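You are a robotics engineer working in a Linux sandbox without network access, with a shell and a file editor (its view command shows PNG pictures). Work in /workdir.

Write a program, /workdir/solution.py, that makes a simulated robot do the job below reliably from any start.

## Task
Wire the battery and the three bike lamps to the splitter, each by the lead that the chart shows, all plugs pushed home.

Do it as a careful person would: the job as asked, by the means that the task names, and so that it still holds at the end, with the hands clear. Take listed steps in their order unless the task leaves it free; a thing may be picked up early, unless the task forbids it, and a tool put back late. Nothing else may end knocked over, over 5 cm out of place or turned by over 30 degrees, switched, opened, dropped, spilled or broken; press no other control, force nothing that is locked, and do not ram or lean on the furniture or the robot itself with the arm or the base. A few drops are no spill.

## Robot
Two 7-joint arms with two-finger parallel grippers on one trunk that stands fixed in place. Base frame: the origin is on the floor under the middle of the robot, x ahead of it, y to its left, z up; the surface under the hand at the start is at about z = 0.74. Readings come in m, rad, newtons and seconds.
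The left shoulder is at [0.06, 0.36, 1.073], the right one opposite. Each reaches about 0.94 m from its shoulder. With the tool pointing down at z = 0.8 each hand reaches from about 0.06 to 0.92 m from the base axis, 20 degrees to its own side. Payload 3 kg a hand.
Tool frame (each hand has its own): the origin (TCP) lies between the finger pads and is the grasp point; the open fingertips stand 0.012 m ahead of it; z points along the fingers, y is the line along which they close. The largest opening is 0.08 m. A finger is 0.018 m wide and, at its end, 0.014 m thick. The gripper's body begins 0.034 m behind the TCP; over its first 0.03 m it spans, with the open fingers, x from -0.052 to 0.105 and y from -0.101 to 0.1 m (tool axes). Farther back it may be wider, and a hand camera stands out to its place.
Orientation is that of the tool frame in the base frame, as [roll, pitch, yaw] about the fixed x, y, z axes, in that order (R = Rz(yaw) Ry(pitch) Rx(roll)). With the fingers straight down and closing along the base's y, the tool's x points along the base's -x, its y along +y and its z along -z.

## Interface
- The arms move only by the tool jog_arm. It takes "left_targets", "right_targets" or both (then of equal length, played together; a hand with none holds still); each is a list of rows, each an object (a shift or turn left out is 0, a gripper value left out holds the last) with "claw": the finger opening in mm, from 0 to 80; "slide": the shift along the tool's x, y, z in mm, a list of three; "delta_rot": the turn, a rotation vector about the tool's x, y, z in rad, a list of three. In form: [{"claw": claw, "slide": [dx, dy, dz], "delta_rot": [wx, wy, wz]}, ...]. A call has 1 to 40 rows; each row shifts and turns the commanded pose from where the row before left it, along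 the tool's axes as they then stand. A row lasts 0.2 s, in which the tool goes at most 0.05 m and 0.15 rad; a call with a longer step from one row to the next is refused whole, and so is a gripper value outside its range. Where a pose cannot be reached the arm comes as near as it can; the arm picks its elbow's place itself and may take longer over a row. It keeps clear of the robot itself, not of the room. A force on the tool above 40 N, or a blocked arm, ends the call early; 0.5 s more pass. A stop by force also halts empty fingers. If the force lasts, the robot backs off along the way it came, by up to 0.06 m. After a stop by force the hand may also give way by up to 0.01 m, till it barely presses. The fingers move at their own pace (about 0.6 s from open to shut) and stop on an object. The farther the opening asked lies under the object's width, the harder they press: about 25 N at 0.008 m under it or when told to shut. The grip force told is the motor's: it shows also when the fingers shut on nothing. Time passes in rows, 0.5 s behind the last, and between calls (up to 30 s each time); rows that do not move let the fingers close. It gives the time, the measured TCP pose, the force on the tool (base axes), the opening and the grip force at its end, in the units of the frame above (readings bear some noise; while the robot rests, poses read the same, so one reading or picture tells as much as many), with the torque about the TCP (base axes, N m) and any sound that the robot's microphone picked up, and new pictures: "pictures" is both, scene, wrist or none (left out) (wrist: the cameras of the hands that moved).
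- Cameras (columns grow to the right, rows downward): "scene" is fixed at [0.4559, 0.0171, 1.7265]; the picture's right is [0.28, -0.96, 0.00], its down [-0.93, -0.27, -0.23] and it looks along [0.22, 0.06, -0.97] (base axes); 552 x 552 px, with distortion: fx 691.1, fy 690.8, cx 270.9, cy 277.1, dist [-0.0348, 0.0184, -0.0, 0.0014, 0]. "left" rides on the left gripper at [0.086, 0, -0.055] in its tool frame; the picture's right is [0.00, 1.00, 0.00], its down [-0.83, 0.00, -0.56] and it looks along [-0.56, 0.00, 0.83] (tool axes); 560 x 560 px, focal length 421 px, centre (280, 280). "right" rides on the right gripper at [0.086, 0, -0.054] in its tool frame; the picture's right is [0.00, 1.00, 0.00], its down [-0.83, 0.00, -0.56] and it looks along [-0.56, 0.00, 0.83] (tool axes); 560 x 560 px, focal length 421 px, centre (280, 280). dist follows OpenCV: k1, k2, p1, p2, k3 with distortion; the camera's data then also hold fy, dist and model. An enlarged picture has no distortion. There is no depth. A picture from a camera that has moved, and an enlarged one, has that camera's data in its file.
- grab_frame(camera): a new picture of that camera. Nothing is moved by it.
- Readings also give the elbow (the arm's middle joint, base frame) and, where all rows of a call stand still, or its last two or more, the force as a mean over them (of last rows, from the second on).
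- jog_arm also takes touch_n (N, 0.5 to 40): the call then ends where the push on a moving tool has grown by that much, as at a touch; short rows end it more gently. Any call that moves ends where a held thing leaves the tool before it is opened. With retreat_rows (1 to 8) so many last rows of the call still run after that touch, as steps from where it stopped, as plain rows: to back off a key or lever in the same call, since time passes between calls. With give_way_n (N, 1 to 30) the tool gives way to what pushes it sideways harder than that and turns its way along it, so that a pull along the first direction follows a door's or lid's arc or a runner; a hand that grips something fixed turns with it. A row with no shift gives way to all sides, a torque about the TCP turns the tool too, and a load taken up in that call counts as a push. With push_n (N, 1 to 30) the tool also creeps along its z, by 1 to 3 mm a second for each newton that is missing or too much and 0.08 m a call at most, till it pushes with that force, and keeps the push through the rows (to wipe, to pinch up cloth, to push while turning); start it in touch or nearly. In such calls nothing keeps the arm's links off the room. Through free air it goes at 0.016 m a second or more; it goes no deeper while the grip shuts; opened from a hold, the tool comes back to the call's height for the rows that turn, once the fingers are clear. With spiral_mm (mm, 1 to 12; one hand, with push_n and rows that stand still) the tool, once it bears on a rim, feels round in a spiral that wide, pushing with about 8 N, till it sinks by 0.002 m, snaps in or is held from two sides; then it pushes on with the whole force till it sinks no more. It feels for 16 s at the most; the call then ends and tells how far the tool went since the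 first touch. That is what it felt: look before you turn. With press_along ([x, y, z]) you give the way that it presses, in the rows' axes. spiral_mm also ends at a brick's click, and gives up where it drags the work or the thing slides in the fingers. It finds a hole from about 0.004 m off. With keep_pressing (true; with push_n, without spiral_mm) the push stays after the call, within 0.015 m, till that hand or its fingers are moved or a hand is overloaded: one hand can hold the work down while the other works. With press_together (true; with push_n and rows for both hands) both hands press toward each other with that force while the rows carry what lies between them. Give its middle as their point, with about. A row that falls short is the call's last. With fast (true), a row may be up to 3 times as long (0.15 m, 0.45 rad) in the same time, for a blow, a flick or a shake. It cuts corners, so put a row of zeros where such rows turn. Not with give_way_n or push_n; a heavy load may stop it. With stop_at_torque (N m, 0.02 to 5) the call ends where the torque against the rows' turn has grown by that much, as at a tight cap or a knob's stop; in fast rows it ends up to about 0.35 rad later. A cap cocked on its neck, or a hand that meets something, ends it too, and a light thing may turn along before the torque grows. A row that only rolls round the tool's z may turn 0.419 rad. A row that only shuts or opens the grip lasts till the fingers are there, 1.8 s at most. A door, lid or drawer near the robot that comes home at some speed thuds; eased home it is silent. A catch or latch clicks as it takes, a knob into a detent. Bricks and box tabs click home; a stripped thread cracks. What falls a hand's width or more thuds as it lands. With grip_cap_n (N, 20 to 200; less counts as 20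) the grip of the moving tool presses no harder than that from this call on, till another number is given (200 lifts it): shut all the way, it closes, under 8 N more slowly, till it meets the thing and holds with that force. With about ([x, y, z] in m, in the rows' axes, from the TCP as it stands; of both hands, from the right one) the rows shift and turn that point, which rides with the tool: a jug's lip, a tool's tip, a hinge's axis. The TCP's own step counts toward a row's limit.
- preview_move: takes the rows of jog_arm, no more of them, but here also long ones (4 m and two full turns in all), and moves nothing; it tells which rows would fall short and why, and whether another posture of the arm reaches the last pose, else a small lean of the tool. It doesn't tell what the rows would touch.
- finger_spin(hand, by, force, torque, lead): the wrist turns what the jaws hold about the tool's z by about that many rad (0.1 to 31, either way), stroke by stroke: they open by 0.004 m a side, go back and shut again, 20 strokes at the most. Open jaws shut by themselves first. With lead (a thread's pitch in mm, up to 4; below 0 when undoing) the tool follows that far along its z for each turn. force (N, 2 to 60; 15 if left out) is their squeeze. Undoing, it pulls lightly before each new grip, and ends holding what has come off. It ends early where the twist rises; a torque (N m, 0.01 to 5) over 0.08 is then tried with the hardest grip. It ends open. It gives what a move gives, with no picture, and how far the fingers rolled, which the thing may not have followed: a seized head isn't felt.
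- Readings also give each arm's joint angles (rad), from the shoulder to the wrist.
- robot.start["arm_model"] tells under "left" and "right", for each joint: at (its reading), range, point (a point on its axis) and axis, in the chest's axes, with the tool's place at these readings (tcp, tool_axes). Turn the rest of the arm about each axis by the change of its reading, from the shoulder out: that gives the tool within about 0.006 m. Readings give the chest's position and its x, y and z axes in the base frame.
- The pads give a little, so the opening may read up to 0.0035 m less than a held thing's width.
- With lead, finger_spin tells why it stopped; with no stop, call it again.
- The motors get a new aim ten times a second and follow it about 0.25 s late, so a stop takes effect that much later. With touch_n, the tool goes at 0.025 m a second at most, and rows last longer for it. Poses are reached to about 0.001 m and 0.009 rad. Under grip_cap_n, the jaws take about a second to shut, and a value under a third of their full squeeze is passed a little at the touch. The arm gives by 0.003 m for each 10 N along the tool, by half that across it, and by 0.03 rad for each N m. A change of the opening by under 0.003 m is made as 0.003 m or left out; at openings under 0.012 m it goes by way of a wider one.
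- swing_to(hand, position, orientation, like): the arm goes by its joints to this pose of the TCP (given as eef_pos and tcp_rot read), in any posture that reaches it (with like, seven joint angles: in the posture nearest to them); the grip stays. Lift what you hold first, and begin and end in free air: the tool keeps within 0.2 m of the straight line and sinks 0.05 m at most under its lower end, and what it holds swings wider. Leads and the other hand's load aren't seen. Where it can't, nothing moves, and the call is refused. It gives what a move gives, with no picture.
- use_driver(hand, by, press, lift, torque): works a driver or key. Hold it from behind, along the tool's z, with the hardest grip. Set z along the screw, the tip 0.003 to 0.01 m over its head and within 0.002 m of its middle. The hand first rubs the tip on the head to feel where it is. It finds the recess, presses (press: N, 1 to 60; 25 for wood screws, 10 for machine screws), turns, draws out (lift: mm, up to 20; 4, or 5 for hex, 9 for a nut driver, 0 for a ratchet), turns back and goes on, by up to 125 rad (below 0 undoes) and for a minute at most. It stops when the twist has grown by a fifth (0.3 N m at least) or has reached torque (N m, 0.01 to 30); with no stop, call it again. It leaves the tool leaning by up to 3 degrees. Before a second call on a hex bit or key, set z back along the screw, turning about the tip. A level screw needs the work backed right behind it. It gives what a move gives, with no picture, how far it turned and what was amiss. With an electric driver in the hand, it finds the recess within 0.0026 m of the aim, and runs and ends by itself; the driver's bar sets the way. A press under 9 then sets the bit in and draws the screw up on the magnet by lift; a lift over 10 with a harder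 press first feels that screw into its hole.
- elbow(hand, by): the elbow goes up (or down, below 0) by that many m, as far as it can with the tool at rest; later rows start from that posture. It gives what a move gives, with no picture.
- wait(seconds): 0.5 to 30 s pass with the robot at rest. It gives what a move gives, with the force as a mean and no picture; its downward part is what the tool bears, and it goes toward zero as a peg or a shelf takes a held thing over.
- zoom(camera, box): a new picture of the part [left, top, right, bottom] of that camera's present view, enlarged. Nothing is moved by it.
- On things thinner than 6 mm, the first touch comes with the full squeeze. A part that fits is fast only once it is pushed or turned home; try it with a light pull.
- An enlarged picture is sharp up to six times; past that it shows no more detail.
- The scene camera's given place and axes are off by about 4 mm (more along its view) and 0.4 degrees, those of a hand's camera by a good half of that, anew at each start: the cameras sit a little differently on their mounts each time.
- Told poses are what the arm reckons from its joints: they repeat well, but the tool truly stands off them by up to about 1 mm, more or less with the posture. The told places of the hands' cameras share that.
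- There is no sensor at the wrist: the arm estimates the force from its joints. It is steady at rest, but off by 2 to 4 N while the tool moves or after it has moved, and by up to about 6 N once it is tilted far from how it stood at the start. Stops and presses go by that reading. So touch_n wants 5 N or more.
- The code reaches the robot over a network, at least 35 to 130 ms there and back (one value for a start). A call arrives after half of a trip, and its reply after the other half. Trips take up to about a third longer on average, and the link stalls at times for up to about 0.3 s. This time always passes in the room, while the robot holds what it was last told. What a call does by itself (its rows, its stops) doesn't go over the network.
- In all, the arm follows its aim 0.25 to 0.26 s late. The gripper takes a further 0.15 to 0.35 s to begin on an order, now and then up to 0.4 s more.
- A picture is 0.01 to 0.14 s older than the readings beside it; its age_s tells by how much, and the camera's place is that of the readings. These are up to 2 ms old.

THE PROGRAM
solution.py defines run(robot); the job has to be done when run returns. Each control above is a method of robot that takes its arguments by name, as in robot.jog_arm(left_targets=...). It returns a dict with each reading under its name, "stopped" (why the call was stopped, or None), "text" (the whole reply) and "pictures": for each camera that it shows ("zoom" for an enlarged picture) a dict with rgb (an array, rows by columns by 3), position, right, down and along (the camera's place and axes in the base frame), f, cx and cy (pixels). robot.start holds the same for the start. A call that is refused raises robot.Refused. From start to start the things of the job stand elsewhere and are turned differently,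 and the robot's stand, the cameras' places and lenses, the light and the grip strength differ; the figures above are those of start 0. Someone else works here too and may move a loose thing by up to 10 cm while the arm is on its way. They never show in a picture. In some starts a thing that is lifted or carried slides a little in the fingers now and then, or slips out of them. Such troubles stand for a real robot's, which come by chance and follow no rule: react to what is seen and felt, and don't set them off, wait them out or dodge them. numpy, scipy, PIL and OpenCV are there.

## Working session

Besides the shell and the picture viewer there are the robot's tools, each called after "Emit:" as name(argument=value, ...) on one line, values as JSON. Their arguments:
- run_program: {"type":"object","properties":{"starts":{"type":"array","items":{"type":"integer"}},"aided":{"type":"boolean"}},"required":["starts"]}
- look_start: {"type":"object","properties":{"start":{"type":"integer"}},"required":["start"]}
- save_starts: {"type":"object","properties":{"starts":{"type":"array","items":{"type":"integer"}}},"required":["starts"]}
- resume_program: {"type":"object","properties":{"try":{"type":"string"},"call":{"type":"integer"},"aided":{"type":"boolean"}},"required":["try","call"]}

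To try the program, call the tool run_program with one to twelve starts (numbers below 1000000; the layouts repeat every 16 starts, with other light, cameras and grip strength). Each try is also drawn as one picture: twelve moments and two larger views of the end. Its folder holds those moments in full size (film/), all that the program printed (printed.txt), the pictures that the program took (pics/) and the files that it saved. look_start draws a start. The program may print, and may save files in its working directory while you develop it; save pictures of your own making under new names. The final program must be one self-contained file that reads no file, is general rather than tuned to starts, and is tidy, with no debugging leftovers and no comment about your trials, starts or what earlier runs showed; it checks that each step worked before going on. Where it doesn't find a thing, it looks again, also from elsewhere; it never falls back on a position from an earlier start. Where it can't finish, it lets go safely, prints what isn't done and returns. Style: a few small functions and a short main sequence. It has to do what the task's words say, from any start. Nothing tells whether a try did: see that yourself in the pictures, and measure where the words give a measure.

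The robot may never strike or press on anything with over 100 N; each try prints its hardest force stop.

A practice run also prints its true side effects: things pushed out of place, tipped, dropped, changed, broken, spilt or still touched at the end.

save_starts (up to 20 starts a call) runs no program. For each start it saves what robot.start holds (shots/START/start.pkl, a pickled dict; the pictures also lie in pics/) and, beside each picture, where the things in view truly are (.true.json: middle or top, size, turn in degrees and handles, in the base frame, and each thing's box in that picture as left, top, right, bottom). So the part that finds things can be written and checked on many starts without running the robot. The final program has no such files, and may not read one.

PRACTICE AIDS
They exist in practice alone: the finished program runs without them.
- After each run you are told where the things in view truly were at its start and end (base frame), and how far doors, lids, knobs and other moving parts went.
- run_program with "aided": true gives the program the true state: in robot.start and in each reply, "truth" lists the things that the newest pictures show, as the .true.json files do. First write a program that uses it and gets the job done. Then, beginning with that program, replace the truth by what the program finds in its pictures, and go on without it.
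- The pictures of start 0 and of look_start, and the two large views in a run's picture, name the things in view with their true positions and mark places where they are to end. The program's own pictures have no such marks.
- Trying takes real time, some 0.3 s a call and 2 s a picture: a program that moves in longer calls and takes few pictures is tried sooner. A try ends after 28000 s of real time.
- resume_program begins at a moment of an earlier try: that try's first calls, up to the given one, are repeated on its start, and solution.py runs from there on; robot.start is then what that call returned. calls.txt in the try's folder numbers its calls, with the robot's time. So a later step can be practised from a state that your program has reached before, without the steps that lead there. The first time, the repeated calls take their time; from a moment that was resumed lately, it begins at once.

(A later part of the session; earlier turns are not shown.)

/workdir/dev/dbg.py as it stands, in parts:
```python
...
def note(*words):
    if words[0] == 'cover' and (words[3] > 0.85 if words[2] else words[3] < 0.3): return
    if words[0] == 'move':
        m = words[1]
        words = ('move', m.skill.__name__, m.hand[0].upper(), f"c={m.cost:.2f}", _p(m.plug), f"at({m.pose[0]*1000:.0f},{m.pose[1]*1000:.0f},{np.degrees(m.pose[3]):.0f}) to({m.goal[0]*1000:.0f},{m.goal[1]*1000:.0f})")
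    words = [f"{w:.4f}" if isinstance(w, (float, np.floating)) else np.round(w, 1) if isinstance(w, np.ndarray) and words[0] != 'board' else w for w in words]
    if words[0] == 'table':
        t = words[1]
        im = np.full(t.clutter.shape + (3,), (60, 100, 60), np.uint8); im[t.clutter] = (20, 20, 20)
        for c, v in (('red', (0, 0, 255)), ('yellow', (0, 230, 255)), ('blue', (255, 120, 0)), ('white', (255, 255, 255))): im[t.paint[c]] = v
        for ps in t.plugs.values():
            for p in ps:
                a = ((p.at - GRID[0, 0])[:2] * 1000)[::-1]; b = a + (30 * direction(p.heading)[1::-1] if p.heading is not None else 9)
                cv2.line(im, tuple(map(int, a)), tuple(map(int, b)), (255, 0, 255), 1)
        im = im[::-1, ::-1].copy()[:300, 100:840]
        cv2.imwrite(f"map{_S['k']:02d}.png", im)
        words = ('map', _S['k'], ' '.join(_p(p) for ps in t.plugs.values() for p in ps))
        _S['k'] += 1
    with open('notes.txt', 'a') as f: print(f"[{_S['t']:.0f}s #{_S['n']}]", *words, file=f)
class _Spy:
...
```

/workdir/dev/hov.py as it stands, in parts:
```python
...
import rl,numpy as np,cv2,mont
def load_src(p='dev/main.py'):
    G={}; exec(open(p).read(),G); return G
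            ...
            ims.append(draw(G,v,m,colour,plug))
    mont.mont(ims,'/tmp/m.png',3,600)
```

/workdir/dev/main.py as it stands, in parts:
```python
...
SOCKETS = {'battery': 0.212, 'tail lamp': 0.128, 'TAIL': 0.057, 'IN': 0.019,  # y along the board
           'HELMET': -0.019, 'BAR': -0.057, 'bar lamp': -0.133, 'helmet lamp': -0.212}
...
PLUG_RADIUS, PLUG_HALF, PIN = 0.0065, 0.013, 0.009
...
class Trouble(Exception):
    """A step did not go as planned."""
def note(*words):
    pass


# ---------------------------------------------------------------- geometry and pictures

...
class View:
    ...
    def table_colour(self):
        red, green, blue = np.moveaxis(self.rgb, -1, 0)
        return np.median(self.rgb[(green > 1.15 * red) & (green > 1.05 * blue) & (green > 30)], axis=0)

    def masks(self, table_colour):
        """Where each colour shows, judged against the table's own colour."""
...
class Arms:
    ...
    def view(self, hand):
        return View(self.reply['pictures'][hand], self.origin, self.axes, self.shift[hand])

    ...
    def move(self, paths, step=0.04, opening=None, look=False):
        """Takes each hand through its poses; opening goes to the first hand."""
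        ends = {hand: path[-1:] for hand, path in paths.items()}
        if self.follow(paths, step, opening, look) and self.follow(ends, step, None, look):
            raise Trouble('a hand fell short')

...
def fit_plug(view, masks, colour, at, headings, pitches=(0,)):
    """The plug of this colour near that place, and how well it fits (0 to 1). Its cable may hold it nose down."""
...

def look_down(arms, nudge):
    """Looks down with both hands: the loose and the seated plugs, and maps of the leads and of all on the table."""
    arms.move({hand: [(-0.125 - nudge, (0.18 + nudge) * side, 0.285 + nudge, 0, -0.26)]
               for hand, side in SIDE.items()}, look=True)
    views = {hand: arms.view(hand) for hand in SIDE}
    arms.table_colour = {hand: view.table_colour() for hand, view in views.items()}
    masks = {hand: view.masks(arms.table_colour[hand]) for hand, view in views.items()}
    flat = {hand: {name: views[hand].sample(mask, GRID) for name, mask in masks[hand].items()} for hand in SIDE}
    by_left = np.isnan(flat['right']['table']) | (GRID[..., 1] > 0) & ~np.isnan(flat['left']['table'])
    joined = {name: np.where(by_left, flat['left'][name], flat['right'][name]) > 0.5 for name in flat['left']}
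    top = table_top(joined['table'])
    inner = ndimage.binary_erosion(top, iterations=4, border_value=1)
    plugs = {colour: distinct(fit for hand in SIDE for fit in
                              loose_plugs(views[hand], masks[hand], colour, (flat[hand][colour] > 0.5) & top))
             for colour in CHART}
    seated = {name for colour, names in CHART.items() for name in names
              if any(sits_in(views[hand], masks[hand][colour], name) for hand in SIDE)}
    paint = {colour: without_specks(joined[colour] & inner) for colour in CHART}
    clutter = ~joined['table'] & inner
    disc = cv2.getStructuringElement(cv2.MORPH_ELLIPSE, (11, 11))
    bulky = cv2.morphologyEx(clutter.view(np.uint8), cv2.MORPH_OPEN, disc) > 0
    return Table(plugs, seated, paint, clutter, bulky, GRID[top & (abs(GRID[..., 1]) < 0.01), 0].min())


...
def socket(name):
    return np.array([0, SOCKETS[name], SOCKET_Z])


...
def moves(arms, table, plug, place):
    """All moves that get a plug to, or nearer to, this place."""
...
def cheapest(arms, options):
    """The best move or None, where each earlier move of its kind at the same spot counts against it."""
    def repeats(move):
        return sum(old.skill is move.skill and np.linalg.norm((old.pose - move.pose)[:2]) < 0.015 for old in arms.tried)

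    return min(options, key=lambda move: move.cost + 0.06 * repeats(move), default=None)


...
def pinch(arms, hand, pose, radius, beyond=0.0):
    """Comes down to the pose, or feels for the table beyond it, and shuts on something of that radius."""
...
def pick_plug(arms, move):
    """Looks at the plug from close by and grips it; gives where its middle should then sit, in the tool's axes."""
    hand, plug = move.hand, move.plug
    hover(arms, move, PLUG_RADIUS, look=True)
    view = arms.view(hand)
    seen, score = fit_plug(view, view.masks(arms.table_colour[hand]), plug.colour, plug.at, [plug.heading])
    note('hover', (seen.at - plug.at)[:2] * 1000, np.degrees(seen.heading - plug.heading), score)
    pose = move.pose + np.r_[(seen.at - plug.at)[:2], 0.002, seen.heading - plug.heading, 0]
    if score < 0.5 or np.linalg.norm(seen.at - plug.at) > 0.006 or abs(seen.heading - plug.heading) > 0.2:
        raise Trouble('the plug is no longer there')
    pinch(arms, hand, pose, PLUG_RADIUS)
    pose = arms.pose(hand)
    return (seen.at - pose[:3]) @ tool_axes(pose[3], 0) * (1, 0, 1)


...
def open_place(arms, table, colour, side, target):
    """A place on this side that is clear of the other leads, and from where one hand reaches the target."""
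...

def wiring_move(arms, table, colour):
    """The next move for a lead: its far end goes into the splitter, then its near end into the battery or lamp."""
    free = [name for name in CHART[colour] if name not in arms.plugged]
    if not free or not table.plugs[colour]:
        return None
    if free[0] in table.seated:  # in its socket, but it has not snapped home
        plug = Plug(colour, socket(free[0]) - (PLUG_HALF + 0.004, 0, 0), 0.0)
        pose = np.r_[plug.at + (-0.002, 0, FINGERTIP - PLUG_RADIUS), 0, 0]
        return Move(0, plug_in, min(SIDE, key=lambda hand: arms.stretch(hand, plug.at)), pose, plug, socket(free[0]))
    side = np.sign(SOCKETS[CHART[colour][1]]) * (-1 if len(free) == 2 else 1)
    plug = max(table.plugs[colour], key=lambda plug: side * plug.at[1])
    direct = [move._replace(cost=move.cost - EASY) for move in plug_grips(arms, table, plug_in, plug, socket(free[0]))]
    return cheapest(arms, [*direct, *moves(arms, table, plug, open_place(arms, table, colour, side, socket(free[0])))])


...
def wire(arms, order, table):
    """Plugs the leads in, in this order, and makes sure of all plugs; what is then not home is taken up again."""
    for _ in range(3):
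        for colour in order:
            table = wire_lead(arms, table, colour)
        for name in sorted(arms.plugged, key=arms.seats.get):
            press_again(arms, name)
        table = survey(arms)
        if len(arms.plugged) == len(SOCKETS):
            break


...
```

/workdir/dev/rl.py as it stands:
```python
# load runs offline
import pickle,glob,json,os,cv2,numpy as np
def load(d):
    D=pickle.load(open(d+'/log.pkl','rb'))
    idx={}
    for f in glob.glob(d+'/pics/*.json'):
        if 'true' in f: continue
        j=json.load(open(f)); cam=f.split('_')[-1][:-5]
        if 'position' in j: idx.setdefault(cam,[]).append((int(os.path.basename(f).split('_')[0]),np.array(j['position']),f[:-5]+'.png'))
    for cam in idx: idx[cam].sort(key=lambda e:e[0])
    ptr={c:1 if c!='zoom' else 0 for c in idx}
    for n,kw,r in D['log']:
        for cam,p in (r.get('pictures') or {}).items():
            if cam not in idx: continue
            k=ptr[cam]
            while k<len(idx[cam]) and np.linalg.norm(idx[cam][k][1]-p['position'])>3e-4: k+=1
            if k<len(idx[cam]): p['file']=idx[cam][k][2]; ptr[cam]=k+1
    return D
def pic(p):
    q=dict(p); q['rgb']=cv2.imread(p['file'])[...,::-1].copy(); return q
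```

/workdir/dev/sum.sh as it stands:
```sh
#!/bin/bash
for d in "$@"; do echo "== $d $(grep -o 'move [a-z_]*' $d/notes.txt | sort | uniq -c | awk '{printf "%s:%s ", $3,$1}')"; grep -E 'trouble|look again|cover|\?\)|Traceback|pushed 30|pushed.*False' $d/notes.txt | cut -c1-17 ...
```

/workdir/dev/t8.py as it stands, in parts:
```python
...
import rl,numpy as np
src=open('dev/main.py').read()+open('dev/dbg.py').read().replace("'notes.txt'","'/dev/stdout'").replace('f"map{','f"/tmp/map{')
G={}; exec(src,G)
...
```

```bash
cd /workdir; python - <<'EOF'
s=open('dev/main.py').read()
def rep(a,b):
    global s
    assert s.count(a)==1,(s.count(a),a)
    s=s.replace(a,b)
rep("""    seen, score = fit_plug(view, view.masks(arms.table_colour[hand]), plug.colour, plug.at, [plug.heading])
    note('hover', (seen.at - plug.at)[:2] * 1000, np.degrees(seen.heading - plug.heading), score)
    pose = move.pose + np.r_[(seen.at - plug.at)[:2], 0.002, seen.heading - plug.heading, 0]
    if score < 0.5 or np.linalg.norm(seen.at - plug.at) > 0.006 or abs(seen.heading - plug.heading) > 0.2:
        raise Trouble('the plug is no longer there')
    pinch(arms, hand, pose, PLUG_RADIUS)
""","""    seen, score = fit_plug(view, view.masks(arms.table_colour[hand]), plug.colour, plug.at, [plug.heading], (0, 0.25))
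    shift, turn = (seen.at - plug.at)[:2], seen.heading - plug.heading
    note('hover', (seen.at - plug.at) * 1000, np.degrees(turn), score)
    if score < 0.5 or np.linalg.norm(shift) > 0.006 or abs(turn) > 0.2:
        raise Trouble('the plug is no longer there')
    pinch(arms, hand, move.pose + np.r_[shift, 0.002, turn, 0], PLUG_RADIUS)
""")
rep("""    disc = cv2.getStructuringElement(cv2.MORPH_ELLIPSE, (11, 11))
    bulky = cv2.morphologyEx(clutter.view(np.uint8), cv2.MORPH_OPEN, disc) > 0
""","""    cables = [flat & ~ndimage.binary_dilation(thick_parts(flat, 7), iterations=2) for flat in paint.values()]
    bulky = thick_parts(clutter & ~np.any(cables, axis=0), 11)
""")
rep('''def look_down(arms, nudge):''','''def thick_parts(flat, width):
    disc = cv2.getStructuringElement(cv2.MORPH_ELLIPSE, (width, width))
    return cv2.morphologyEx(flat.view(np.uint8), cv2.MORPH_OPEN, disc) > 0


def look_down(arms, nudge):''')
rep('''    return cheapest(arms, [*direct, *moves(arms, table, plug, open_place(arms, table, colour, side, socket(free[0])))])
''','''    place = open_place(arms, table, colour, side, socket(free[0]))
    return cheapest(arms, [*direct, *moves(arms, table, plug, place), *rescues(arms, table)])
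''')
rep('''def wiring_move(arms, table, colour):''','''def rescues(arms, table):
    """Moves, given priority, that fetch plugs back from the table's front edge."""
    for colour, plugs in table.plugs.items():
        for plug in plugs:
            if plug.at[0] < table.front + 0.016:
                place = open_place(arms, table, colour, np.sign(plug.at[1]), plug.at)
                yield from (move._replace(cost=move.cost - 0.15) for move in moves(arms, table, plug, place))


def wiring_move(arms, table, colour):''')
rep("        if len(arms.plugged) == len(SOCKETS):\n","        if not any(table.plugs.values()):\n")
open('dev/main.py','w').write(s)
EOF
cat > /tmp/t.py <<'EOF'
import sys,time,re; sys.path.insert(0,'dev')
import rl,numpy as np,cv2
def mk(p):
    src=open(p).read()+open('dev/dbg.py').read().replace("'notes.txt'","'/dev/stdout'").replace('f"map{','f"/tmp/map{')
    G={}; exec(src,G); return G
D=rl.load(sys.argv[1]); L=D['log']; ims=[]
for n in map(int,sys.argv[2:]):
  row=[]
  for G in (mk('dev/main_v7.py'),mk('dev/main.py')):
    r=dict(L[n-1][2]); r['pictures']={h:rl.pic(p) for h,p in r['pictures'].items()}
    class Rb: start=r; Refused=Exception
    a=G['Arms'](Rb); a.origin,a.axes,a.shift=D['origin'],D['axes'],D['shift']; a.move=lambda *x,**k:None
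    a.plugged=G['look_down'](a,0).seated; table=G['survey'](a)
    for c in G['CHART']:
        m=G['wiring_move'](a,table,c)
        if m: G['note']('move',m)
    im=np.full(table.clutter.shape+(3,),(60,100,60),np.uint8); im[table.clutter]=0; im[table.bulky]=(0,0,255); row.append(im[::-1,::-1][:300,100:840])
  ims.append(np.hstack(row))
cv2.imwrite('/tmp/m.png',np.vstack(ims))
EOF
python /tmp/t.py runs/032_start67 3 178 273 283 | cut -c1-140
```

```text
[0s #0] map 0 r(-88,-149,-94) r(-39,253,89) y(-18,-150,-83) y(-99,246,91) b(-36,-246,-91) b(-19,158,90) w(-175,-264,-105) w(-104,135,80)
[0s #0] move rake R c=0.08 r(-88,-149,-94) at(-65,-141,0) to(-110,-131)
[0s #0] move rake R c=0.26 y(-18,-150,-83) at(-20,-51,0) to(-110,-48)
[0s #0] move rake L c=0.20 b(-19,158,90) at(-20,36,0) to(-110,34)
[0s #0] move carry_cable L c=0.08 w(-104,135,80) at(-109,100,89) to(-150,200)
[0s #0] map 0 r(-88,-149,-94) r(-39,253,89) y(-18,-150,-83) y(-99,246,91) b(-36,-246,-91) b(-19,158,90) w(-175,-264,-105) w(-104,135,80)
[0s #0] move rake R c=0.08 r(-88,-149,-94) at(-65,-141,0) to(-110,-131)
[0s #0] move rake R c=0.23 y(-18,-150,-83) at(-20,-59,0) to(-110,-55)
[0s #0] move rake L c=0.20 b(-19,158,90) at(-20,36,0) to(-110,34)
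[0s #0] move carry_cable L c=0.08 w(-104,135,80) at(-109,100,89) to(-150,200)
[0s #0] map 0 r(-211,-178,-87) r(-192,227,91) w(-223,-225,-93) w(-230,179,103)
[0s #0] move carry_cable R c=0.21 r(-211,-178,-87) at(-206,-12,-88) to(-150,-200)
[0s #0] move plug_in L c=-0.04 w(-230,179,103) at(-230,177,103) to(0,-19)
[0s #0] map 0 r(-211,-178,-87) r(-192,227,91) w(-223,-225,-93) w(-230,179,103)
[0s #0] move plug_in L c=0.01 r(-211,-178,-87) at(-211,-176,-87) to(0,19)
[0s #0] move plug_in L c=-0.04 w(-230,179,103) at(-230,177,103) to(0,-19)
[0s #0] map 0 r(-154,-202,-96) r(-241,179,117) w(-215,-244,-102) w(-194,155,106)
[0s #0] move plug_in L c=0.01 r(-154,-202,-96) at(-154,-200,-96) to(0,19)
[0s #0] move plug_in R c=-0.04 w(-194,155,106) at(-193,153,106) to(0,-19)
[0s #0] map 0 r(-154,-202,-96) r(-241,179,117) w(-215,-244,-102) w(-194,155,106)
[0s #0] move plug_in L c=0.01 r(-154,-202,-96) at(-154,-200,-96) to(0,19)
[0s #0] move plug_in R c=-0.04 w(-194,155,106) at(-193,153,106) to(0,-19)
[0s #0] map 0 r(-152,-199,-88) r(-253,182,122) w(-215,-244,-101) w(-194,155,106)
[0s #0] move plug_in L c=-0.02 r(-152,-199,-88) at(-152,-197,-78) to(0,19)
[0s #0] move plug_in L c=-0.04 w(-194,155,106) at(-193,153,106) to(0,-19)
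[0s #0] map 0 r(-152,-199,-88) r(-253,182,122) w(-215,-244,-101) w(-194,155,106)
[0s #0] move carry_plug R c=-0.14 r(-253,182,122) at(-252,180,122) to(-150,200)
[0s #0] move carry_plug R c=-0.14 r(-253,182,122) at(-252,180,122) to(-150,200)
```

View /tmp/m.png

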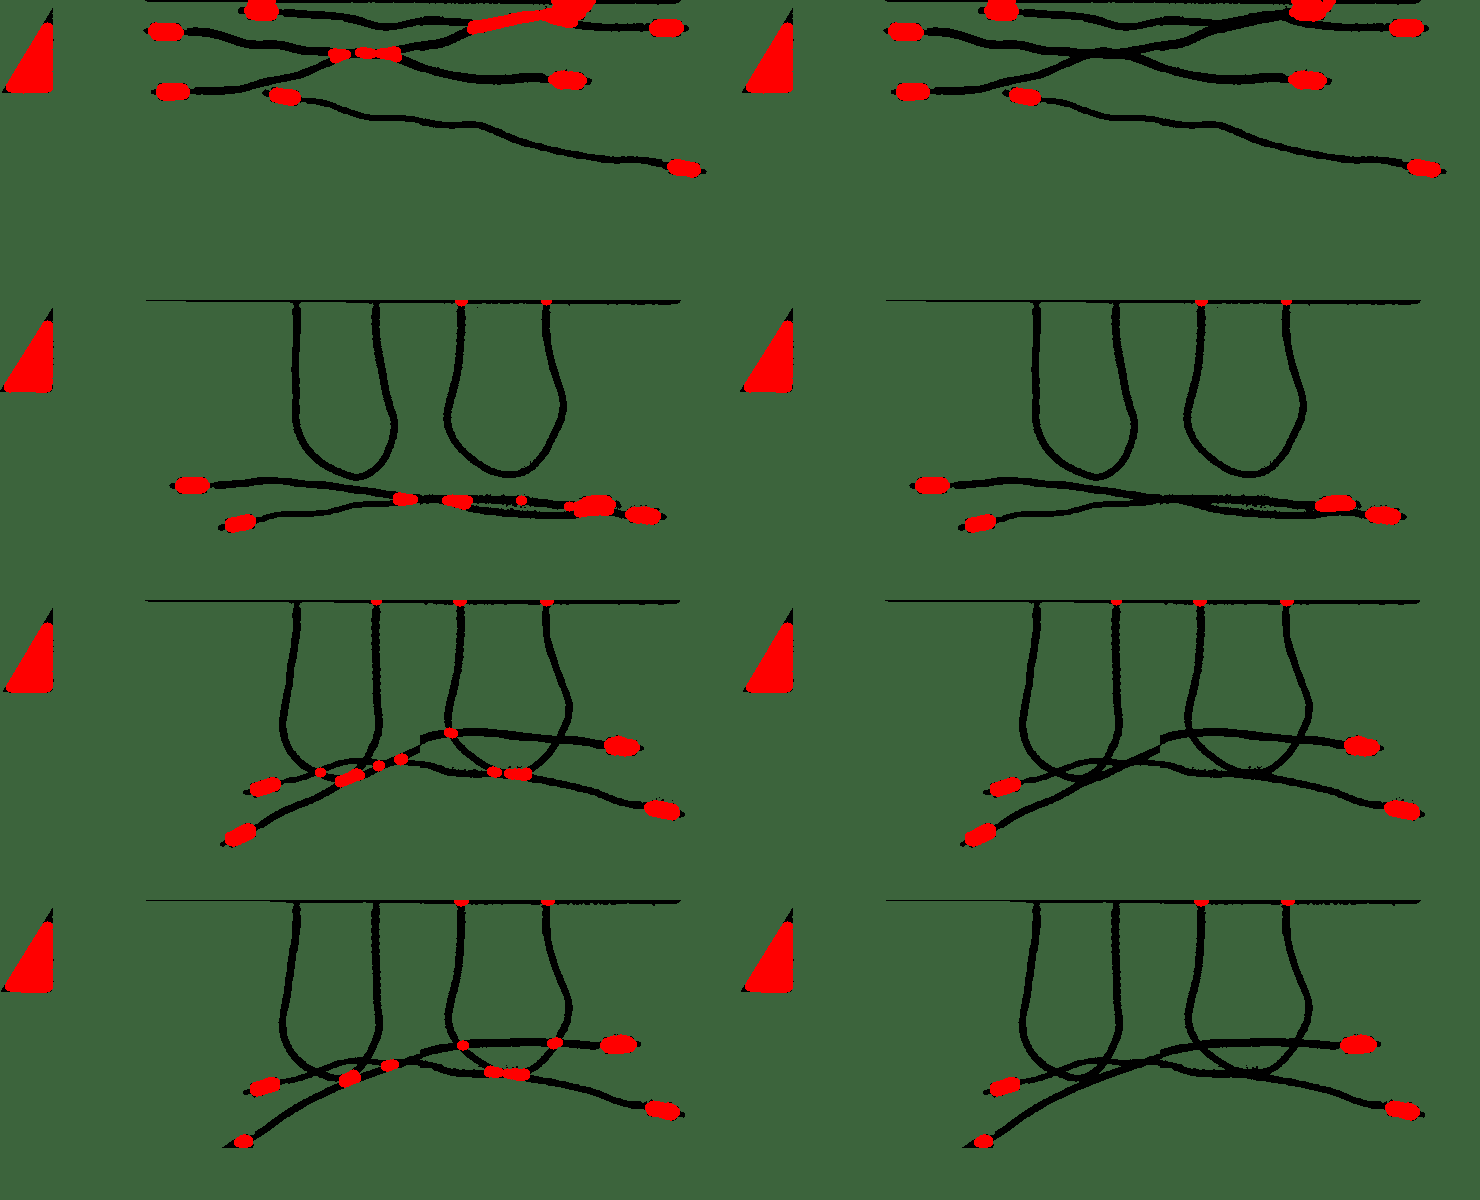

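```bash
cd /workdir; for s in 66 60 62; do awk '/again/{f=1} f' runs/032_start$s/notes.txt | grep -E 'tight' | sed -E 's/.*tight \[ *([-0-9.]+) +([-0-9.]+) +([-0-9.]+).*/\1,\2,\3/' | tr '\n' ' '; echo; done; cat dev/main.py dev/dbg.py > solution.py
```

```text
-0.,-0.1,0. 0.1,0.1,0.1 0.1,0.1,0. 0.1,-0.1,0.1 0.1,0.1,0. 0.1,-0.,0. 0.2,-0.1,0.2 0.1,-0.1,0. 0.2,-0.,0.1 0.2,-0.,0. -0.,-0.1,0.1 0.,0.,0. 0.2,0.1,0.1 0.2,-0.,0.2 0.1,-0.,0.1 0.1,0.1,0.1 
0.,0.,0. 0.1,-0.,0.1 0.1,-0.1,0.1 0.1,-0.2,0.1 0.1,0.1,0. 0.1,-0.2,0.1 0.1,-0.,0. 0.1,-0.2,0. 0.1,-0.,0.1 0.1,-0.,0.1 0.1,0.1,0. 0.2,0.2,0.2 0.2,0.2,0. 0.1,0.1,0. 0.2,0.2,0.1 0.1,-0.,0.1 
0.1,-0.,0. 0.,0.1,0. 0.2,0.1,-0.2 0.2,-0.1,0.1 0.1,-0.2,0. 0.1,0.1,0. 0.,0.,0.1 0.,0.,0. 0.1,-0.1,0. 0.1,-0.2,-0.1 0.1,-0.1,0.1 0.2,0.2,0.1 0.1,-0.,0. 0.1,-0.1,0. 0.1,0.2,0.1 0.4,0.1,-0.3 
```

Emit:
run_program(starts=[72,73,74,75,76,77,78,79,82,83])

```text
start 72: the program ran to its end; ended at 662 s after 285 calls; force stops 0; side effects: none; picture: runs/033_start72/film.png
truly, at the start (base frame, m): blue lead middle [0.581, -0.028, 0.743]; blue plug middle [0.574, 0.174, 0.746], turned 2.0 degrees; blue plug middle [0.587, -0.229, 0.746], turned -178.0 degrees; red lead middle [0.559, -0.118, 0.743]; red plug middle [0.555, 0.084, 0.746], turned 1.0 degrees; red plug middle [0.564, -0.32, 0.746], turned -179.0 degrees; white lead middle [0.513, -0.102, 0.743]; white plug middle [0.512, 0.1, 0.746], turned 1.0 degrees; white plug middle [0.515, -0.304, 0.746], turned -180.0 degrees; yellow lead middle [0.479, 0.049, 0.743]; yellow plug middle [0.494, 0.251, 0.746], turned -4.0 degrees; yellow plug middle [0.463, -0.152, 0.746], turned 176.0 degrees; pedal platform middle [0.627, 0.36, 0.81], turned -90.0 degrees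; wiring chart middle [0.805, -0.103, 0.873], turned -84.0 degrees; spindle nut middle [0.544, 0.39, 0.763], turned -90.0 degrees
truly, at the end (base frame, m): blue lead middle [0.494, -0.159, 0.762]; blue plug middle [0.599, -0.127, 0.782], turned -90.0 degrees; blue plug middle [0.599, -0.203, 0.782], turned -89.0 degrees; red lead middle [0.503, 0.045, 0.76]; red plug middle [0.599, 0.142, 0.782], turned -90.0 degrees; red plug middle [0.599, -0.051, 0.782], turned -90.0 degrees; white lead middle [0.502, -0.186, 0.767]; white plug middle [0.599, -0.089, 0.782], turned -90.0 degrees; white plug middle [0.599, -0.282, 0.782], turned -90.0 degrees; yellow lead middle [0.495, 0.015, 0.762]; yellow plug middle [0.599, 0.058, 0.782], turned -90.0 degrees; yellow plug middle [0.599, -0.013, 0.782], turned -90.0 degrees; pedal platform middle [0.627, 0.36, 0.81], turned -90.0 degrees; wiring chart middle [0.805, -0.103, 0.873], turned -84.0 degrees
All eight plugs are home.

start 73: the program ran to its end; ended at 714 s after 319 calls; force stops 0; side effects: none; picture: runs/033_start73/film.png
truly, at the start (base frame, m): blue lead middle [0.584, -0.057, 0.743]; blue plug middle [0.566, 0.142, 0.747], turned 17.0 degrees; blue plug middle [0.58, -0.259, 0.746], turned -178.0 degrees; red lead middle [0.575, 0.049, 0.744]; red plug middle [0.583, 0.25, 0.746], turned 0.0 degrees; red plug middle [0.548, -0.15, 0.746], turned 166.0 degrees; white lead middle [0.495, -0.089, 0.743]; white plug middle [0.527, 0.11, 0.746], turned -15.0 degrees; white plug middle [0.478, -0.29, 0.746], turned 175.0 degrees; yellow lead middle [0.488, 0.03, 0.743]; yellow plug middle [0.52, 0.229, 0.747], turned -9.0 degrees; yellow plug middle [0.457, -0.17, 0.747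], turned 171.0 degrees; pedal platform middle [0.627, 0.41, 0.81], turned -90.0 degrees; wiring chart middle [0.801, -0.035, 0.873], turned -86.0 degrees; orange t-shirt middle [0.527, -0.628, 0.742], its own corners (two of the hem, then the upper outer ends) [[0.758, -0.795, 0.742], [0.758, -0.462, 0.742], [0.412, -0.376, 0.743], [0.412, -0.88, 0.743]], the middle of its top edge [0.324, -0.628, 0.742], 100% lying open
truly, at the end (base frame, m): blue lead middle [0.496, -0.121, 0.763]; blue plug middle [0.599, -0.077, 0.782], turned 90.0 degrees; blue plug middle [0.599, -0.153, 0.782], turned 91.0 degrees; red lead middle [0.502, 0.095, 0.763]; red plug middle [0.599, 0.192, 0.782], turned 90.0 degrees; red plug middle [0.599, -0.001, 0.782], turned 90.0 degrees; white lead middle [0.501, -0.134, 0.767]; white plug middle [0.599, -0.039, 0.782], turned -90.0 degrees; white plug middle [0.599, -0.232, 0.782], turned -90.0 degrees; yellow lead middle [0.494, 0.065, 0.762]; yellow plug middle [0.599, 0.108, 0.782], turned -90.0 degrees; yellow plug middle [0.599, 0.037, 0.782], turned -90.0 degrees; pedal platform middle [0.627, 0.41, 0.81], turned -90.0 degrees; wiring chart middle [0.801, -0.035, 0.873], turned -86.0 degrees
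All eight plugs are home.

start 74: the program ran to its end; ended at 592 s after 255 calls; force stops 0; side effects: none; picture: runs/033_start74/film.png
truly, at the start (base frame, m): blue lead middle [0.555, -0.108, 0.743]; blue plug middle [0.559, 0.094, 0.746], turned -1.0 degrees; blue plug middle [0.55, -0.31, 0.746], turned 179.0 degrees; red lead middle [0.54, 0.008, 0.743]; red plug middle [0.554, 0.209, 0.746], turned -4.0 degrees; red plug middle [0.527, -0.193, 0.746], turned 176.0 degrees; white lead middle [0.499, -0.119, 0.743]; white plug middle [0.495, 0.083, 0.746], turned 1.0 degrees; white plug middle [0.504, -0.321, 0.746], turned -179.0 degrees; yellow lead middle [0.464, 0.025, 0.743]; yellow plug middle [0.498, 0.224, 0.746], turned -10.0 degrees; yellow plug middle [0.43, -0.174, 0.746], turned 170.0 degrees; pedal platform middle [0.627, 0.36, 0.81], turned -90.0 degrees; wiring chart middle [0.81, -0.036, 0.873], turned -96.0 degrees; spindle nut middle [0.544, 0.39, 0.763], turned -90.0 degrees
truly, at the end (base frame, m): blue lead middle [0.494, -0.158, 0.762]; blue plug middle [0.599, -0.127, 0.782], turned -90.0 degrees; blue plug middle [0.599, -0.203, 0.782], turned -89.0 degrees; red lead middle [0.503, 0.046, 0.76]; red plug middle [0.599, 0.142, 0.782], turned -90.0 degrees; red plug middle [0.599, -0.051, 0.782], turned -90.0 degrees; white lead middle [0.502, -0.186, 0.767]; white plug middle [0.599, -0.089, 0.782], turned -90.0 degrees; white plug middle [0.599, -0.282, 0.782], turned -90.0 degrees; yellow lead middle [0.495, 0.015, 0.762]; yellow plug middle [0.599, 0.058, 0.782], turned -90.0 degrees; yellow plug middle [0.599, -0.013, 0.782], turned -89.0 degrees; pedal platform middle [0.627, 0.36, 0.81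], turned -90.0 degrees; spindle nut middle [0.544, 0.39, 0.763], turned -90.0 degrees; wiring chart middle [0.81, -0.036, 0.873], turned -96.0 degrees
All eight plugs are home.

start 75: the program ran to its end; ended at 578 s after 263 calls; force stops 0; side effects: none; picture: runs/033_start75/film.png
truly, at the start (base frame, m): blue lead middle [0.637, 0.022, 0.743]; blue plug middle [0.639, 0.223, 0.746], turned -1.0 degrees; blue plug middle [0.634, -0.18, 0.746], turned 179.0 degrees; red lead middle [0.597, 0.114, 0.743]; red plug middle [0.592, 0.315, 0.746], turned 1.0 degrees; red plug middle [0.603, -0.088, 0.746], turned -179.0 degrees; white lead middle [0.553, 0.015, 0.743]; white plug middle [0.564, 0.217, 0.746], turned -3.0 degrees; white plug middle [0.543, -0.186, 0.746], turned 177.0 degrees; yellow lead middle [0.53, 0.162, 0.743]; yellow plug middle [0.523, 0.364, 0.746], turned 2.0 degrees; yellow plug middle [0.536, -0.04, 0.746], turned -178.0 degrees; pedal platform middle [0.677, 0.51, 0.81], turned -90.0 degrees; wiring chart middle [0.856, 0.162, 0.873], turned -84.0 degrees; orange t-shirt middle [0.577, -0.528, 0.742], its own corners (two of the hem, then the upper outer ends) [[0.809, -0.694, 0.742], [0.809, -0.361, 0.742], [0.462, -0.275, 0.743], [0.462, -0.78, 0.743]], the middle of its top edge [0.374, -0.528, 0.742], 100% lying open
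truly, at the end (base frame, m): blue lead middle [0.544, -0.008, 0.762]; blue plug middle [0.649, 0.023, 0.782], turned -90.0 degrees; blue plug middle [0.649, -0.053, 0.782], turned -90.0 degrees; red lead middle [0.553, 0.196, 0.76]; red plug middle [0.648, 0.292, 0.782], turned -91.0 degrees; red plug middle [0.649, 0.099, 0.782], turned -90.0 degrees; white lead middle [0.552, -0.036, 0.767]; white plug middle [0.649, 0.061, 0.782], turned -90.0 degrees; white plug middle [0.649, -0.132, 0.782], turned -90.0 degrees; yellow lead middle [0.545, 0.164, 0.762]; yellow plug middle [0.649, 0.208, 0.782], turned -90.0 degrees; yellow plug middle [0.649, 0.137, 0.782], turned -90.0 degrees; pedal platform middle [0.677, 0.51, 0.81], turned -90.0 degrees; wiring chart middle [0.856, 0.162, 0.873], turned -84.0 degrees
All eight plugs are home.

start 76: the program ran to its end; ended at 606 s after 270 calls; force stops 0; side effects: none; picture: runs/033_start76/film.png
truly, at the start (base frame, m): blue lead middle [0.63, -0.103, 0.743]; blue plug middle [0.615, 0.098, 0.746], turned 4.0 degrees; blue plug middle [0.645, -0.305, 0.746], turned -176.0 degrees; red lead middle [0.595, 0.029, 0.743]; red plug middle [0.589, 0.23, 0.746], turned 2.0 degrees; red plug middle [0.603, -0.173, 0.746], turned -178.0 degrees; white lead middle [0.562, -0.084, 0.743]; white plug middle [0.56, 0.117, 0.746], turned 1.0 degrees; white plug middle [0.565, -0.286, 0.746], turned -179.0 degrees; yellow lead middle [0.481, -0.052, 0.743]; yellow plug middle [0.51, 0.148, 0.746], turned -9.0 degrees; yellow plug middle [0.451, -0.251, 0.746], turned 171.0 degrees; pedal platform middle [0.677, 0.36, 0.81], turned -90.0 degrees; spindle nut middle [0.594, 0.39, 0.763], turned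 -90.0 degrees; wiring chart middle [0.863, 0.04, 0.873], turned -87.0 degrees
truly, at the end (base frame, m): blue lead middle [0.544, -0.159, 0.763]; blue plug middle [0.649, -0.127, 0.783], turned -90.0 degrees; blue plug middle [0.649, -0.203, 0.782], turned -90.0 degrees; red lead middle [0.554, 0.047, 0.76]; red plug middle [0.649, 0.142, 0.782], turned -90.0 degrees; red plug middle [0.649, -0.051, 0.782], turned -90.0 degrees; white lead middle [0.552, -0.185, 0.768]; white plug middle [0.649, -0.089, 0.782], turned -90.0 degrees; white plug middle [0.649, -0.282, 0.782], turned -90.0 degrees; yellow lead middle [0.545, 0.015, 0.762]; yellow plug middle [0.649, 0.058, 0.782], turned -90.0 degrees; yellow plug middle [0.649, -0.013, 0.782], turned -90.0 degrees; pedal platform middle [0.677, 0.36, 0.81], turned -90.0 degrees; wiring chart middle [0.863, 0.04, 0.873], turned -87.0 degrees
All eight plugs are home.

start 77: the program ran to its end; ended at 604 s after 281 calls; force stops 0; side effects: none; picture: runs/033_start77/film.png
truly, at the start (base frame, m): blue lead middle [0.642, -0.083, 0.743]; blue plug middle [0.635, 0.119, 0.746], turned 2.0 degrees; blue plug middle [0.65, -0.285, 0.746], turned -179.0 degrees; red lead middle [0.575, 0.017, 0.743]; red plug middle [0.576, 0.218, 0.746], turned 0.0 degrees; red plug middle [0.575, -0.185, 0.746], turned 180.0 degrees; white lead middle [0.555, -0.062, 0.743]; white plug middle [0.555, 0.14, 0.746], turned 0.0 degrees; white plug middle [0.556, -0.263, 0.746], turned -180.0 degrees; yellow lead middle [0.516, 0.043, 0.743]; yellow plug middle [0.534, 0.244, 0.746], turned -5.0 degrees; yellow plug middle [0.497, -0.158, 0.746], turned 175.0 degrees; pedal platform middle [0.677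, 0.41, 0.81], turned -90.0 degrees; spindle nut middle [0.594, 0.44, 0.763], turned -90.0 degrees
truly, at the end (base frame, m): blue lead middle [0.544, -0.109, 0.762]; blue plug middle [0.649, -0.077, 0.782], turned -90.0 degrees; blue plug middle [0.649, -0.153, 0.782], turned -90.0 degrees; red lead middle [0.553, 0.095, 0.76]; red plug middle [0.649, 0.192, 0.782], turned -89.0 degrees; red plug middle [0.649, -0.001, 0.782], turned -90.0 degrees; white lead middle [0.552, -0.136, 0.767]; white plug middle [0.649, -0.039, 0.782], turned -89.0 degrees; white plug middle [0.649, -0.232, 0.782], turned -90.0 degrees; yellow lead middle [0.545, 0.064, 0.762]; yellow plug middle [0.649, 0.108, 0.782], turned -90.0 degrees; yellow plug middle [0.649, 0.037, 0.782], turned -89.0 degrees; pedal platform middle [0.677, 0.41, 0.81], turned -90.0 degrees; wiring chart middle [0.882, 0.064, 0.873], turned -91.0 degrees
All eight plugs are home.

start 78: the program ran to its end; ended at 591 s after 265 calls; force stops 0; side effects: none; picture: runs/033_start78/film.png
truly, at the start (base frame, m): blue lead middle [0.588, -0.06, 0.743]; blue plug middle [0.581, 0.141, 0.746], turned 2.0 degrees; blue plug middle [0.595, -0.262, 0.746], turned -178.0 degrees; red lead middle [0.547, 0.058, 0.743]; red plug middle [0.552, 0.26, 0.746], turned -1.0 degrees; red plug middle [0.544, -0.144, 0.746], turned 179.0 degrees; white lead middle [0.468, -0.07, 0.744]; white plug middle [0.499, 0.13, 0.746], turned -4.0 degrees; white plug middle [0.45, -0.269, 0.746], turned -179.0 degrees; yellow lead middle [0.489, -0.083, 0.743]; yellow plug middle [0.441, 0.112, 0.746], turned 9.0 degrees; yellow plug middle [0.525, -0.282, 0.746], turned -175.0 degrees; pedal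 platform middle [0.627, 0.41, 0.81], turned -90.0 degrees; spindle nut middle [0.544, 0.44, 0.763], turned -90.0 degrees; wiring chart middle [0.808, -0.047, 0.873], turned -97.0 degrees
truly, at the end (base frame, m): blue lead middle [0.494, -0.109, 0.762]; blue plug middle [0.599, -0.077, 0.782], turned -90.0 degrees; blue plug middle [0.599, -0.153, 0.782], turned -90.0 degrees; red lead middle [0.503, 0.094, 0.76]; red plug middle [0.599, 0.192, 0.782], turned -90.0 degrees; red plug middle [0.599, -0.001, 0.782], turned -90.0 degrees; white lead middle [0.502, -0.136, 0.767]; white plug middle [0.599, -0.039, 0.782], turned -90.0 degrees; white plug middle [0.599, -0.232, 0.782], turned -90.0 degrees; yellow lead middle [0.495, 0.065, 0.762]; yellow plug middle [0.599, 0.108, 0.782], turned -90.0 degrees; yellow plug middle [0.599, 0.037, 0.782], turned -90.0 degrees; pedal platform middle [0.627, 0.41, 0.81], turned -90.0 degrees; wiring chart middle [0.808, -0.047, 0.873], turned -97.0 degrees
All eight plugs are home.

start 79: the program ran to its end; ended at 587 s after 258 calls; force stops 0; side effects: none; picture: runs/033_start79/film.png
truly, at the start (base frame, m): blue lead middle [0.602, -0.127, 0.743]; blue plug middle [0.605, 0.075, 0.746], turned -1.0 degrees; blue plug middle [0.598, -0.328, 0.746], turned 179.0 degrees; red lead middle [0.564, -0.015, 0.743]; red plug middle [0.56, 0.187, 0.746], turned 3.0 degrees; red plug middle [0.568, -0.217, 0.746], turned -179.0 degrees; white lead middle [0.542, -0.127, 0.743]; white plug middle [0.53, 0.074, 0.746], turned 10.0 degrees; white plug middle [0.537, -0.328, 0.746], turned 178.0 degrees; yellow lead middle [0.488, -0.112, 0.743]; yellow plug middle [0.507, 0.089, 0.746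], turned -5.0 degrees; yellow plug middle [0.469, -0.313, 0.746], turned 175.0 degrees; pedal platform middle [0.677, 0.36, 0.81], turned -90.0 degrees; wiring chart middle [0.844, -0.133, 0.873], turned -92.0 degrees; orange t-shirt middle [0.577, -0.678, 0.742], its own corners (two of the hem, then the upper outer ends) [[0.809, -0.844, 0.742], [0.809, -0.511, 0.742], [0.462, -0.425, 0.743], [0.462, -0.93, 0.743]], the middle of its top edge [0.374, -0.678, 0.742], 100% lying open
truly, at the end (base frame, m): blue lead middle [0.544, -0.158, 0.762]; blue plug middle [0.649, -0.127, 0.782], turned -90.0 degrees; blue plug middle [0.649, -0.203, 0.782], turned -90.0 degrees; red lead middle [0.553, 0.047, 0.76]; red plug middle [0.649, 0.142, 0.782], turned -90.0 degrees; red plug middle [0.649, -0.051, 0.782], turned -90.0 degrees; white lead middle [0.552, -0.186, 0.767]; white plug middle [0.649, -0.089, 0.782], turned -90.0 degrees; white plug middle [0.649, -0.282, 0.782], turned -90.0 degrees; yellow lead middle [0.545, 0.015, 0.762]; yellow plug middle [0.649, 0.058, 0.782], turned -90.0 degrees; yellow plug middle [0.649, -0.013, 0.782], turned -90.0 degrees; pedal platform middle [0.677, 0.36, 0.81], turned -90.0 degrees; wiring chart middle [0.844, -0.133, 0.873], turned -92.0 degrees
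All eight plugs are home.

start 82: the program ran to its end; ended at 762 s after 344 calls; force stops 0; side effects: none; picture: runs/033_start82/film.png
truly, at the start (base frame, m): blue lead middle [0.577, -0.024, 0.744]; blue plug middle [0.57, 0.178, 0.747], turned 1.0 degrees; blue plug middle [0.58, -0.226, 0.746], turned -179.0 degrees; red lead middle [0.563, 0.044, 0.743]; red plug middle [0.595, 0.243, 0.746], turned -8.0 degrees; red plug middle [0.534, -0.156, 0.746], turned 171.0 degrees; white lead middle [0.482, -0.076, 0.744]; white plug middle [0.442, 0.12, 0.746], turned 7.0 degrees; white plug middle [0.518, -0.274, 0.746], turned -170.0 degrees; yellow lead middle [0.496, 0.033, 0.743]; yellow plug middle [0.507, 0.235, 0.746], turned -5.0 degrees; yellow plug middle [0.473, -0.167, 0.746], turned 172.0 degrees; pedal platform middle [0.627, 0.41, 0.81], turned -90.0 degrees; spindle nut middle [0.544, 0.44, 0.763], turned -90.0 degrees; wiring chart middle [0.831, 0.003, 0.873], turned -91.0 degrees
truly, at the end (base frame, m): blue lead middle [0.525, -0.056, 0.767]; blue plug middle [0.599, -0.077, 0.782], turned 89.0 degrees; blue plug middle [0.599, -0.153, 0.782], turned -90.0 degrees; red lead middle [0.52, 0.062, 0.765]; red plug middle [0.599, 0.192, 0.782], turned -89.0 degrees; red plug middle [0.599, -0.001, 0.782], turned -90.0 degrees; white lead middle [0.503, -0.136, 0.764]; white plug middle [0.599, -0.039, 0.782], turned -90.0 degrees; white plug middle [0.599, -0.232, 0.782], turned -90.0 degrees; yellow lead middle [0.495, 0.065, 0.762]; yellow plug middle [0.599, 0.108, 0.782], turned -90.0 degrees; yellow plug middle [0.599, 0.037, 0.782], turned -90.0 degrees; pedal platform middle [0.627, 0.41, 0.81],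 turned -90.0 degrees; wiring chart middle [0.831, 0.003, 0.873], turned -91.0 degrees
All eight plugs are home.

start 83: the program ran to its end; ended at 747 s after 331 calls; force stops 0; side effects: none; picture: runs/033_start83/film.png
truly, at the start (base frame, m): blue lead middle [0.586, -0.015, 0.743]; blue plug middle [0.592, 0.187, 0.746], turned -2.0 degrees; blue plug middle [0.578, -0.217, 0.746], turned 178.0 degrees; red lead middle [0.548, 0.081, 0.744]; red plug middle [0.572, 0.281, 0.746], turned -1.0 degrees; red plug middle [0.526, -0.12, 0.746], turned 177.0 degrees; white lead middle [0.473, -0.035, 0.743]; white plug middle [0.508, 0.163, 0.746], turned -10.0 degrees; white plug middle [0.438, -0.234, 0.746], turned 170.0 degrees; yellow lead middle [0.551, 0.077, 0.743]; yellow plug middle [0.513, 0.274, 0.746], turned 1.0 degrees; yellow plug middle [0.595, -0.12, 0.747], turned -172.0 degrees; pedal platform middle [0.627, 0.46, 0.81], turned -90.0 degrees; spindle nut middle [0.544, 0.49, 0.763], turned -90.0 degrees
truly, at the end (base frame, m): blue lead middle [0.494, -0.055, 0.762]; blue plug middle [0.599, -0.027, 0.782], turned -89.0 degrees; blue plug middle [0.599, -0.103, 0.782], turned -90.0 degrees; red lead middle [0.501, 0.143, 0.767]; red plug middle [0.599, 0.242, 0.782], turned 90.0 degrees; red plug middle [0.599, 0.049, 0.782], turned 90.0 degrees; white lead middle [0.502, -0.086, 0.767]; white plug middle [0.599, 0.011, 0.782], turned -90.0 degrees; white plug middle [0.599, -0.182, 0.782], turned -90.0 degrees; yellow lead middle [0.495, 0.111, 0.762]; yellow plug middle [0.599, 0.158, 0.782], turned -90.0 degrees; yellow plug middle [0.599, 0.087, 0.782], turned -89.0 degrees; pedal platform middle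 [0.627, 0.46, 0.81], turned -90.0 degrees; wiring chart middle [0.806, 0.037, 0.873], turned -94.0 degrees
All eight plugs are home.
```

```bash
cd /workdir; dev/sum.sh runs/033* | cut -c1-150; grep -E 'move' runs/033_start82/notes.txt | cut -c1-110 | tail -16; awk '/again/{f=1} f' runs/033_start75/notes.txt | grep -E 'tight|again' | cut -c1-60 | tr '\n' ' '; python - <<'EOF'
import sys; sys.path.insert(0,'dev')
import cv2,numpy as np,glob
fs=sorted(glob.glob('runs/033_start82/map*.png'))[-16:]
ims=[cv2.resize(cv2.imread(f),None,fx=0.6,fy=0.6,interpolation=cv2.INTER_AREA) for f in fs]
for im,f in zip(ims,fs): cv2.putText(im,f[-6:-4],(3,170),0,0.6,(255,255,255),2)
cv2.imwrite('/tmp/m.png',np.vstack([np.hstack(ims[i:i+4]) for i in range(0,16,4)]))
EOF
```

```text
== runs/033_start72 carry_cable:2 carry_plug:6 plug_in:8 rake:5 
[434s #167] pushed 24 [  6.8  -0.5   1.3   8.1 -15.3] False 
== runs/033_start73 carry_cable:3 carry_plug:9 plug_in:8 rake:4 
[195s #75] look again
[197s #76] look again
[197s #76] map 9 r(-169,-169,-106) r(-161,227,96) y(-221,-180,-91) y(-226,224,90) b(-44,-247,-77) b(-140,158,?) w(-187,-228,-95) w(-190,178,90)
[213s #81] look again
[216s #82] look again
[216s #82] map 10 r(-169,-170,-107) r(-160,226,97) y(-222,-180,-92) y(-226,223,91) b(-118,-258,-89) b(-137,158,?) w(-189,-228,-92) w(-190,177,91)
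[216s #82] move carry_cable L c=0.12 b(-137,158,?) at(-131,66,103) to(-121,176)
== runs/033_start74 carry_plug:6 plug_in:8 rake:4 
== runs/033_start75 carry_plug:6 plug_in:8 rake:6 
== runs/033_start76 carry_cable:1 carry_plug:5 plug_in:8 rake:7 
== runs/033_start77 carry_cable:2 carry_plug:6 plug_in:8 rake:5 
[57s #25] trouble the fingers came down on something
[384s #164] pushed 24 [  7.9  -0.2   2.7  11.1 -39.4] False  it sank and bears again, or is held fro
== runs/033_start78 carry_plug:6 plug_in:8 rake:5 
[456s #190] pushed 24 [  8.9  -0.1   1.1   8.6 -38.8] False  it sank and bears again, or is held fro
== runs/033_start79 carry_cable:1 carry_plug:5 plug_in:8 rake:4 
[326s #127] pushed 24 [  9.6  -0.1   0.2  12.3 -25.4] False it sank and bears again, or is held from
== runs/033_start82 carry_cable:2 carry_plug:12 plug_in:8 rake:5 
[178s #68] trouble the fingers came down on something
== runs/033_start83 carry_cable:6 carry_plug:6 plug_in:8 rake:5 
[504s #210] pushed 24 [  7.2  -0.8   2.5  19.9 -41.6] False it sank and bears again, or is held from
[553s #227] pushed 24 [  7.8  -0.6   2.2  -2.  -16.3] False 
[221s #85] move carry_plug L c=-0.02 r(-122,166,91) at(-122,164,91) to(-156,176)
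[243s #94] move rake R c=0.08 b(-67,-154,-74) at(-40,-146,0) to(-110,-136)
[259s #99] move carry_cable L c=0.25 b(-178,235,110) at(-157,115,85) to(-121,231)
[284s #109] move carry_plug L c=-0.05 r(-181,-213,-121) at(-180,-211,-111) to(-156,-224)
[307s #120] move carry_plug R c=-0.01 b(-140,230,113) at(-139,228,113) to(-121,224)
[328s #129] move carry_plug R c=0.06 b(-131,-175,-91) at(-131,-173,-91) to(-121,-176)
[350s #139] move carry_plug L c=0.03 r(-109,174,80) at(-109,172,90) to(-156,176)
[372s #150] move plug_in R c=-0.04 b(-127,224,108) at(-126,222,108) to(0,-57)
[403s #164] move plug_in R c=0.04 b(-137,-180,-85) at(-137,-178,-85) to(0,-133)
[433s #179] move plug_in R c=-0.04 r(-156,-225,-95) at(-156,-223,-95) to(0,19)
[464s #193] move carry_cable L c=0.20 r(-162,208,73) at(-162,39,105) to(-147,198)
[488s #203] move plug_in L c=-0.02 r(-171,190,69) at(-172,188,69) to(0,212)
[521s #219] move plug_in L c=-0.04 y(-191,-178,-86) at(-191,-176,-86) to(0,57)
[553s #233] move plug_in L c=-0.04 y(-198,227,73) at(-199,225,73) to(0,128)
[582s #247] move plug_in R c=-0.04 w(-227,180,94) at(-226,178,94) to(0,-19)
[612s #261] move plug_in R c=-0.04 w(-233,-227,-65) at(-234,-226,-65) to(0,-212)
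[248s #93] pushed 24 [  9.6   0.1   0.2  -1.1 -49.1] True it [254s #97] tight [-0.1  0.  -0.2  0.   0. ] : the force on t [280s #107] pushed 24 [ 10.2  -0.3   0.1   2.2 -36.8] True   [285s #111] tight [ 0.1  0.2  0.1 -2.  -5. ] ): the force on [309s #121] pushed 24 [ 12.5   0.1  -0.8   2.  -36.5] True i [315s #125] tight [ 0.1  0.1  0.1 -2.  -6. ] : the force on  [340s #135] pushed 24 [  8.9  -0.   -0.1  -5.  -31.4] True i [345s #139] tight [ 0.1 -0.1  0.1  0.  -5. ] : the force on  [369s #149] pushed 24 [ 12.5   0.   -1.3  -2.2 -35.2] True i [374s #153] tight [ 0.   0.   0.1 -0.2 -5. ] : the force on  [397s #163] pushed 24 [ 11.1  -0.6  -0.6   4.2 -24.1] True   [402s #167] tight [ 0.  0.  0.  0. -0.] ): the force on the  [426s #177] pushed 24 [ 11.   -0.7  -0.4   0.1 -22.2] True i [432s #181] tight [ 0.   0.   0.  -2.2 -3. ] : the force on  [454s #191] pushed 24 [  9.5  -0.   -0.1  -0.8 -30.4] True i [460s #195] tight [ 0.1  0.1  0.1 -1.  -7. ] : the force on  [465s #198] again BAR [477s #204] tight [ 0.1  0.1  0.2  0.  -9. ] : the force on  [479s #206] again HELMET [490s #212] tight [ 0.2 -0.2  0.1  1.  -5. ] : the force on  [492s #214] again IN [503s #220] tight [ 0.1 -0.1  0.1 -2.  -5. ] : the force on  [505s #222] again TAIL [516s #228] tight [ 0.1 -0.   0.1  0.  -5. ] : the force on  [518s #230] again tail lamp [529s #236] tight [ 0.2 -0.1  0.2 -1.  -6. ] : the force on  [531s #238] again battery [542s #244] tight [ 0.2 -0.1  0.1 -0.  -9. ] : the force on  [545s #246] again helmet lamp [558s #252] tight [ 0.1  0.3 -0.1  0.  -4. ] d): the force o [561s #254] again bar lamp [573s #260] tight [ 0.1  0.1  0.1 -0.  -7. ] ): the force on 
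```

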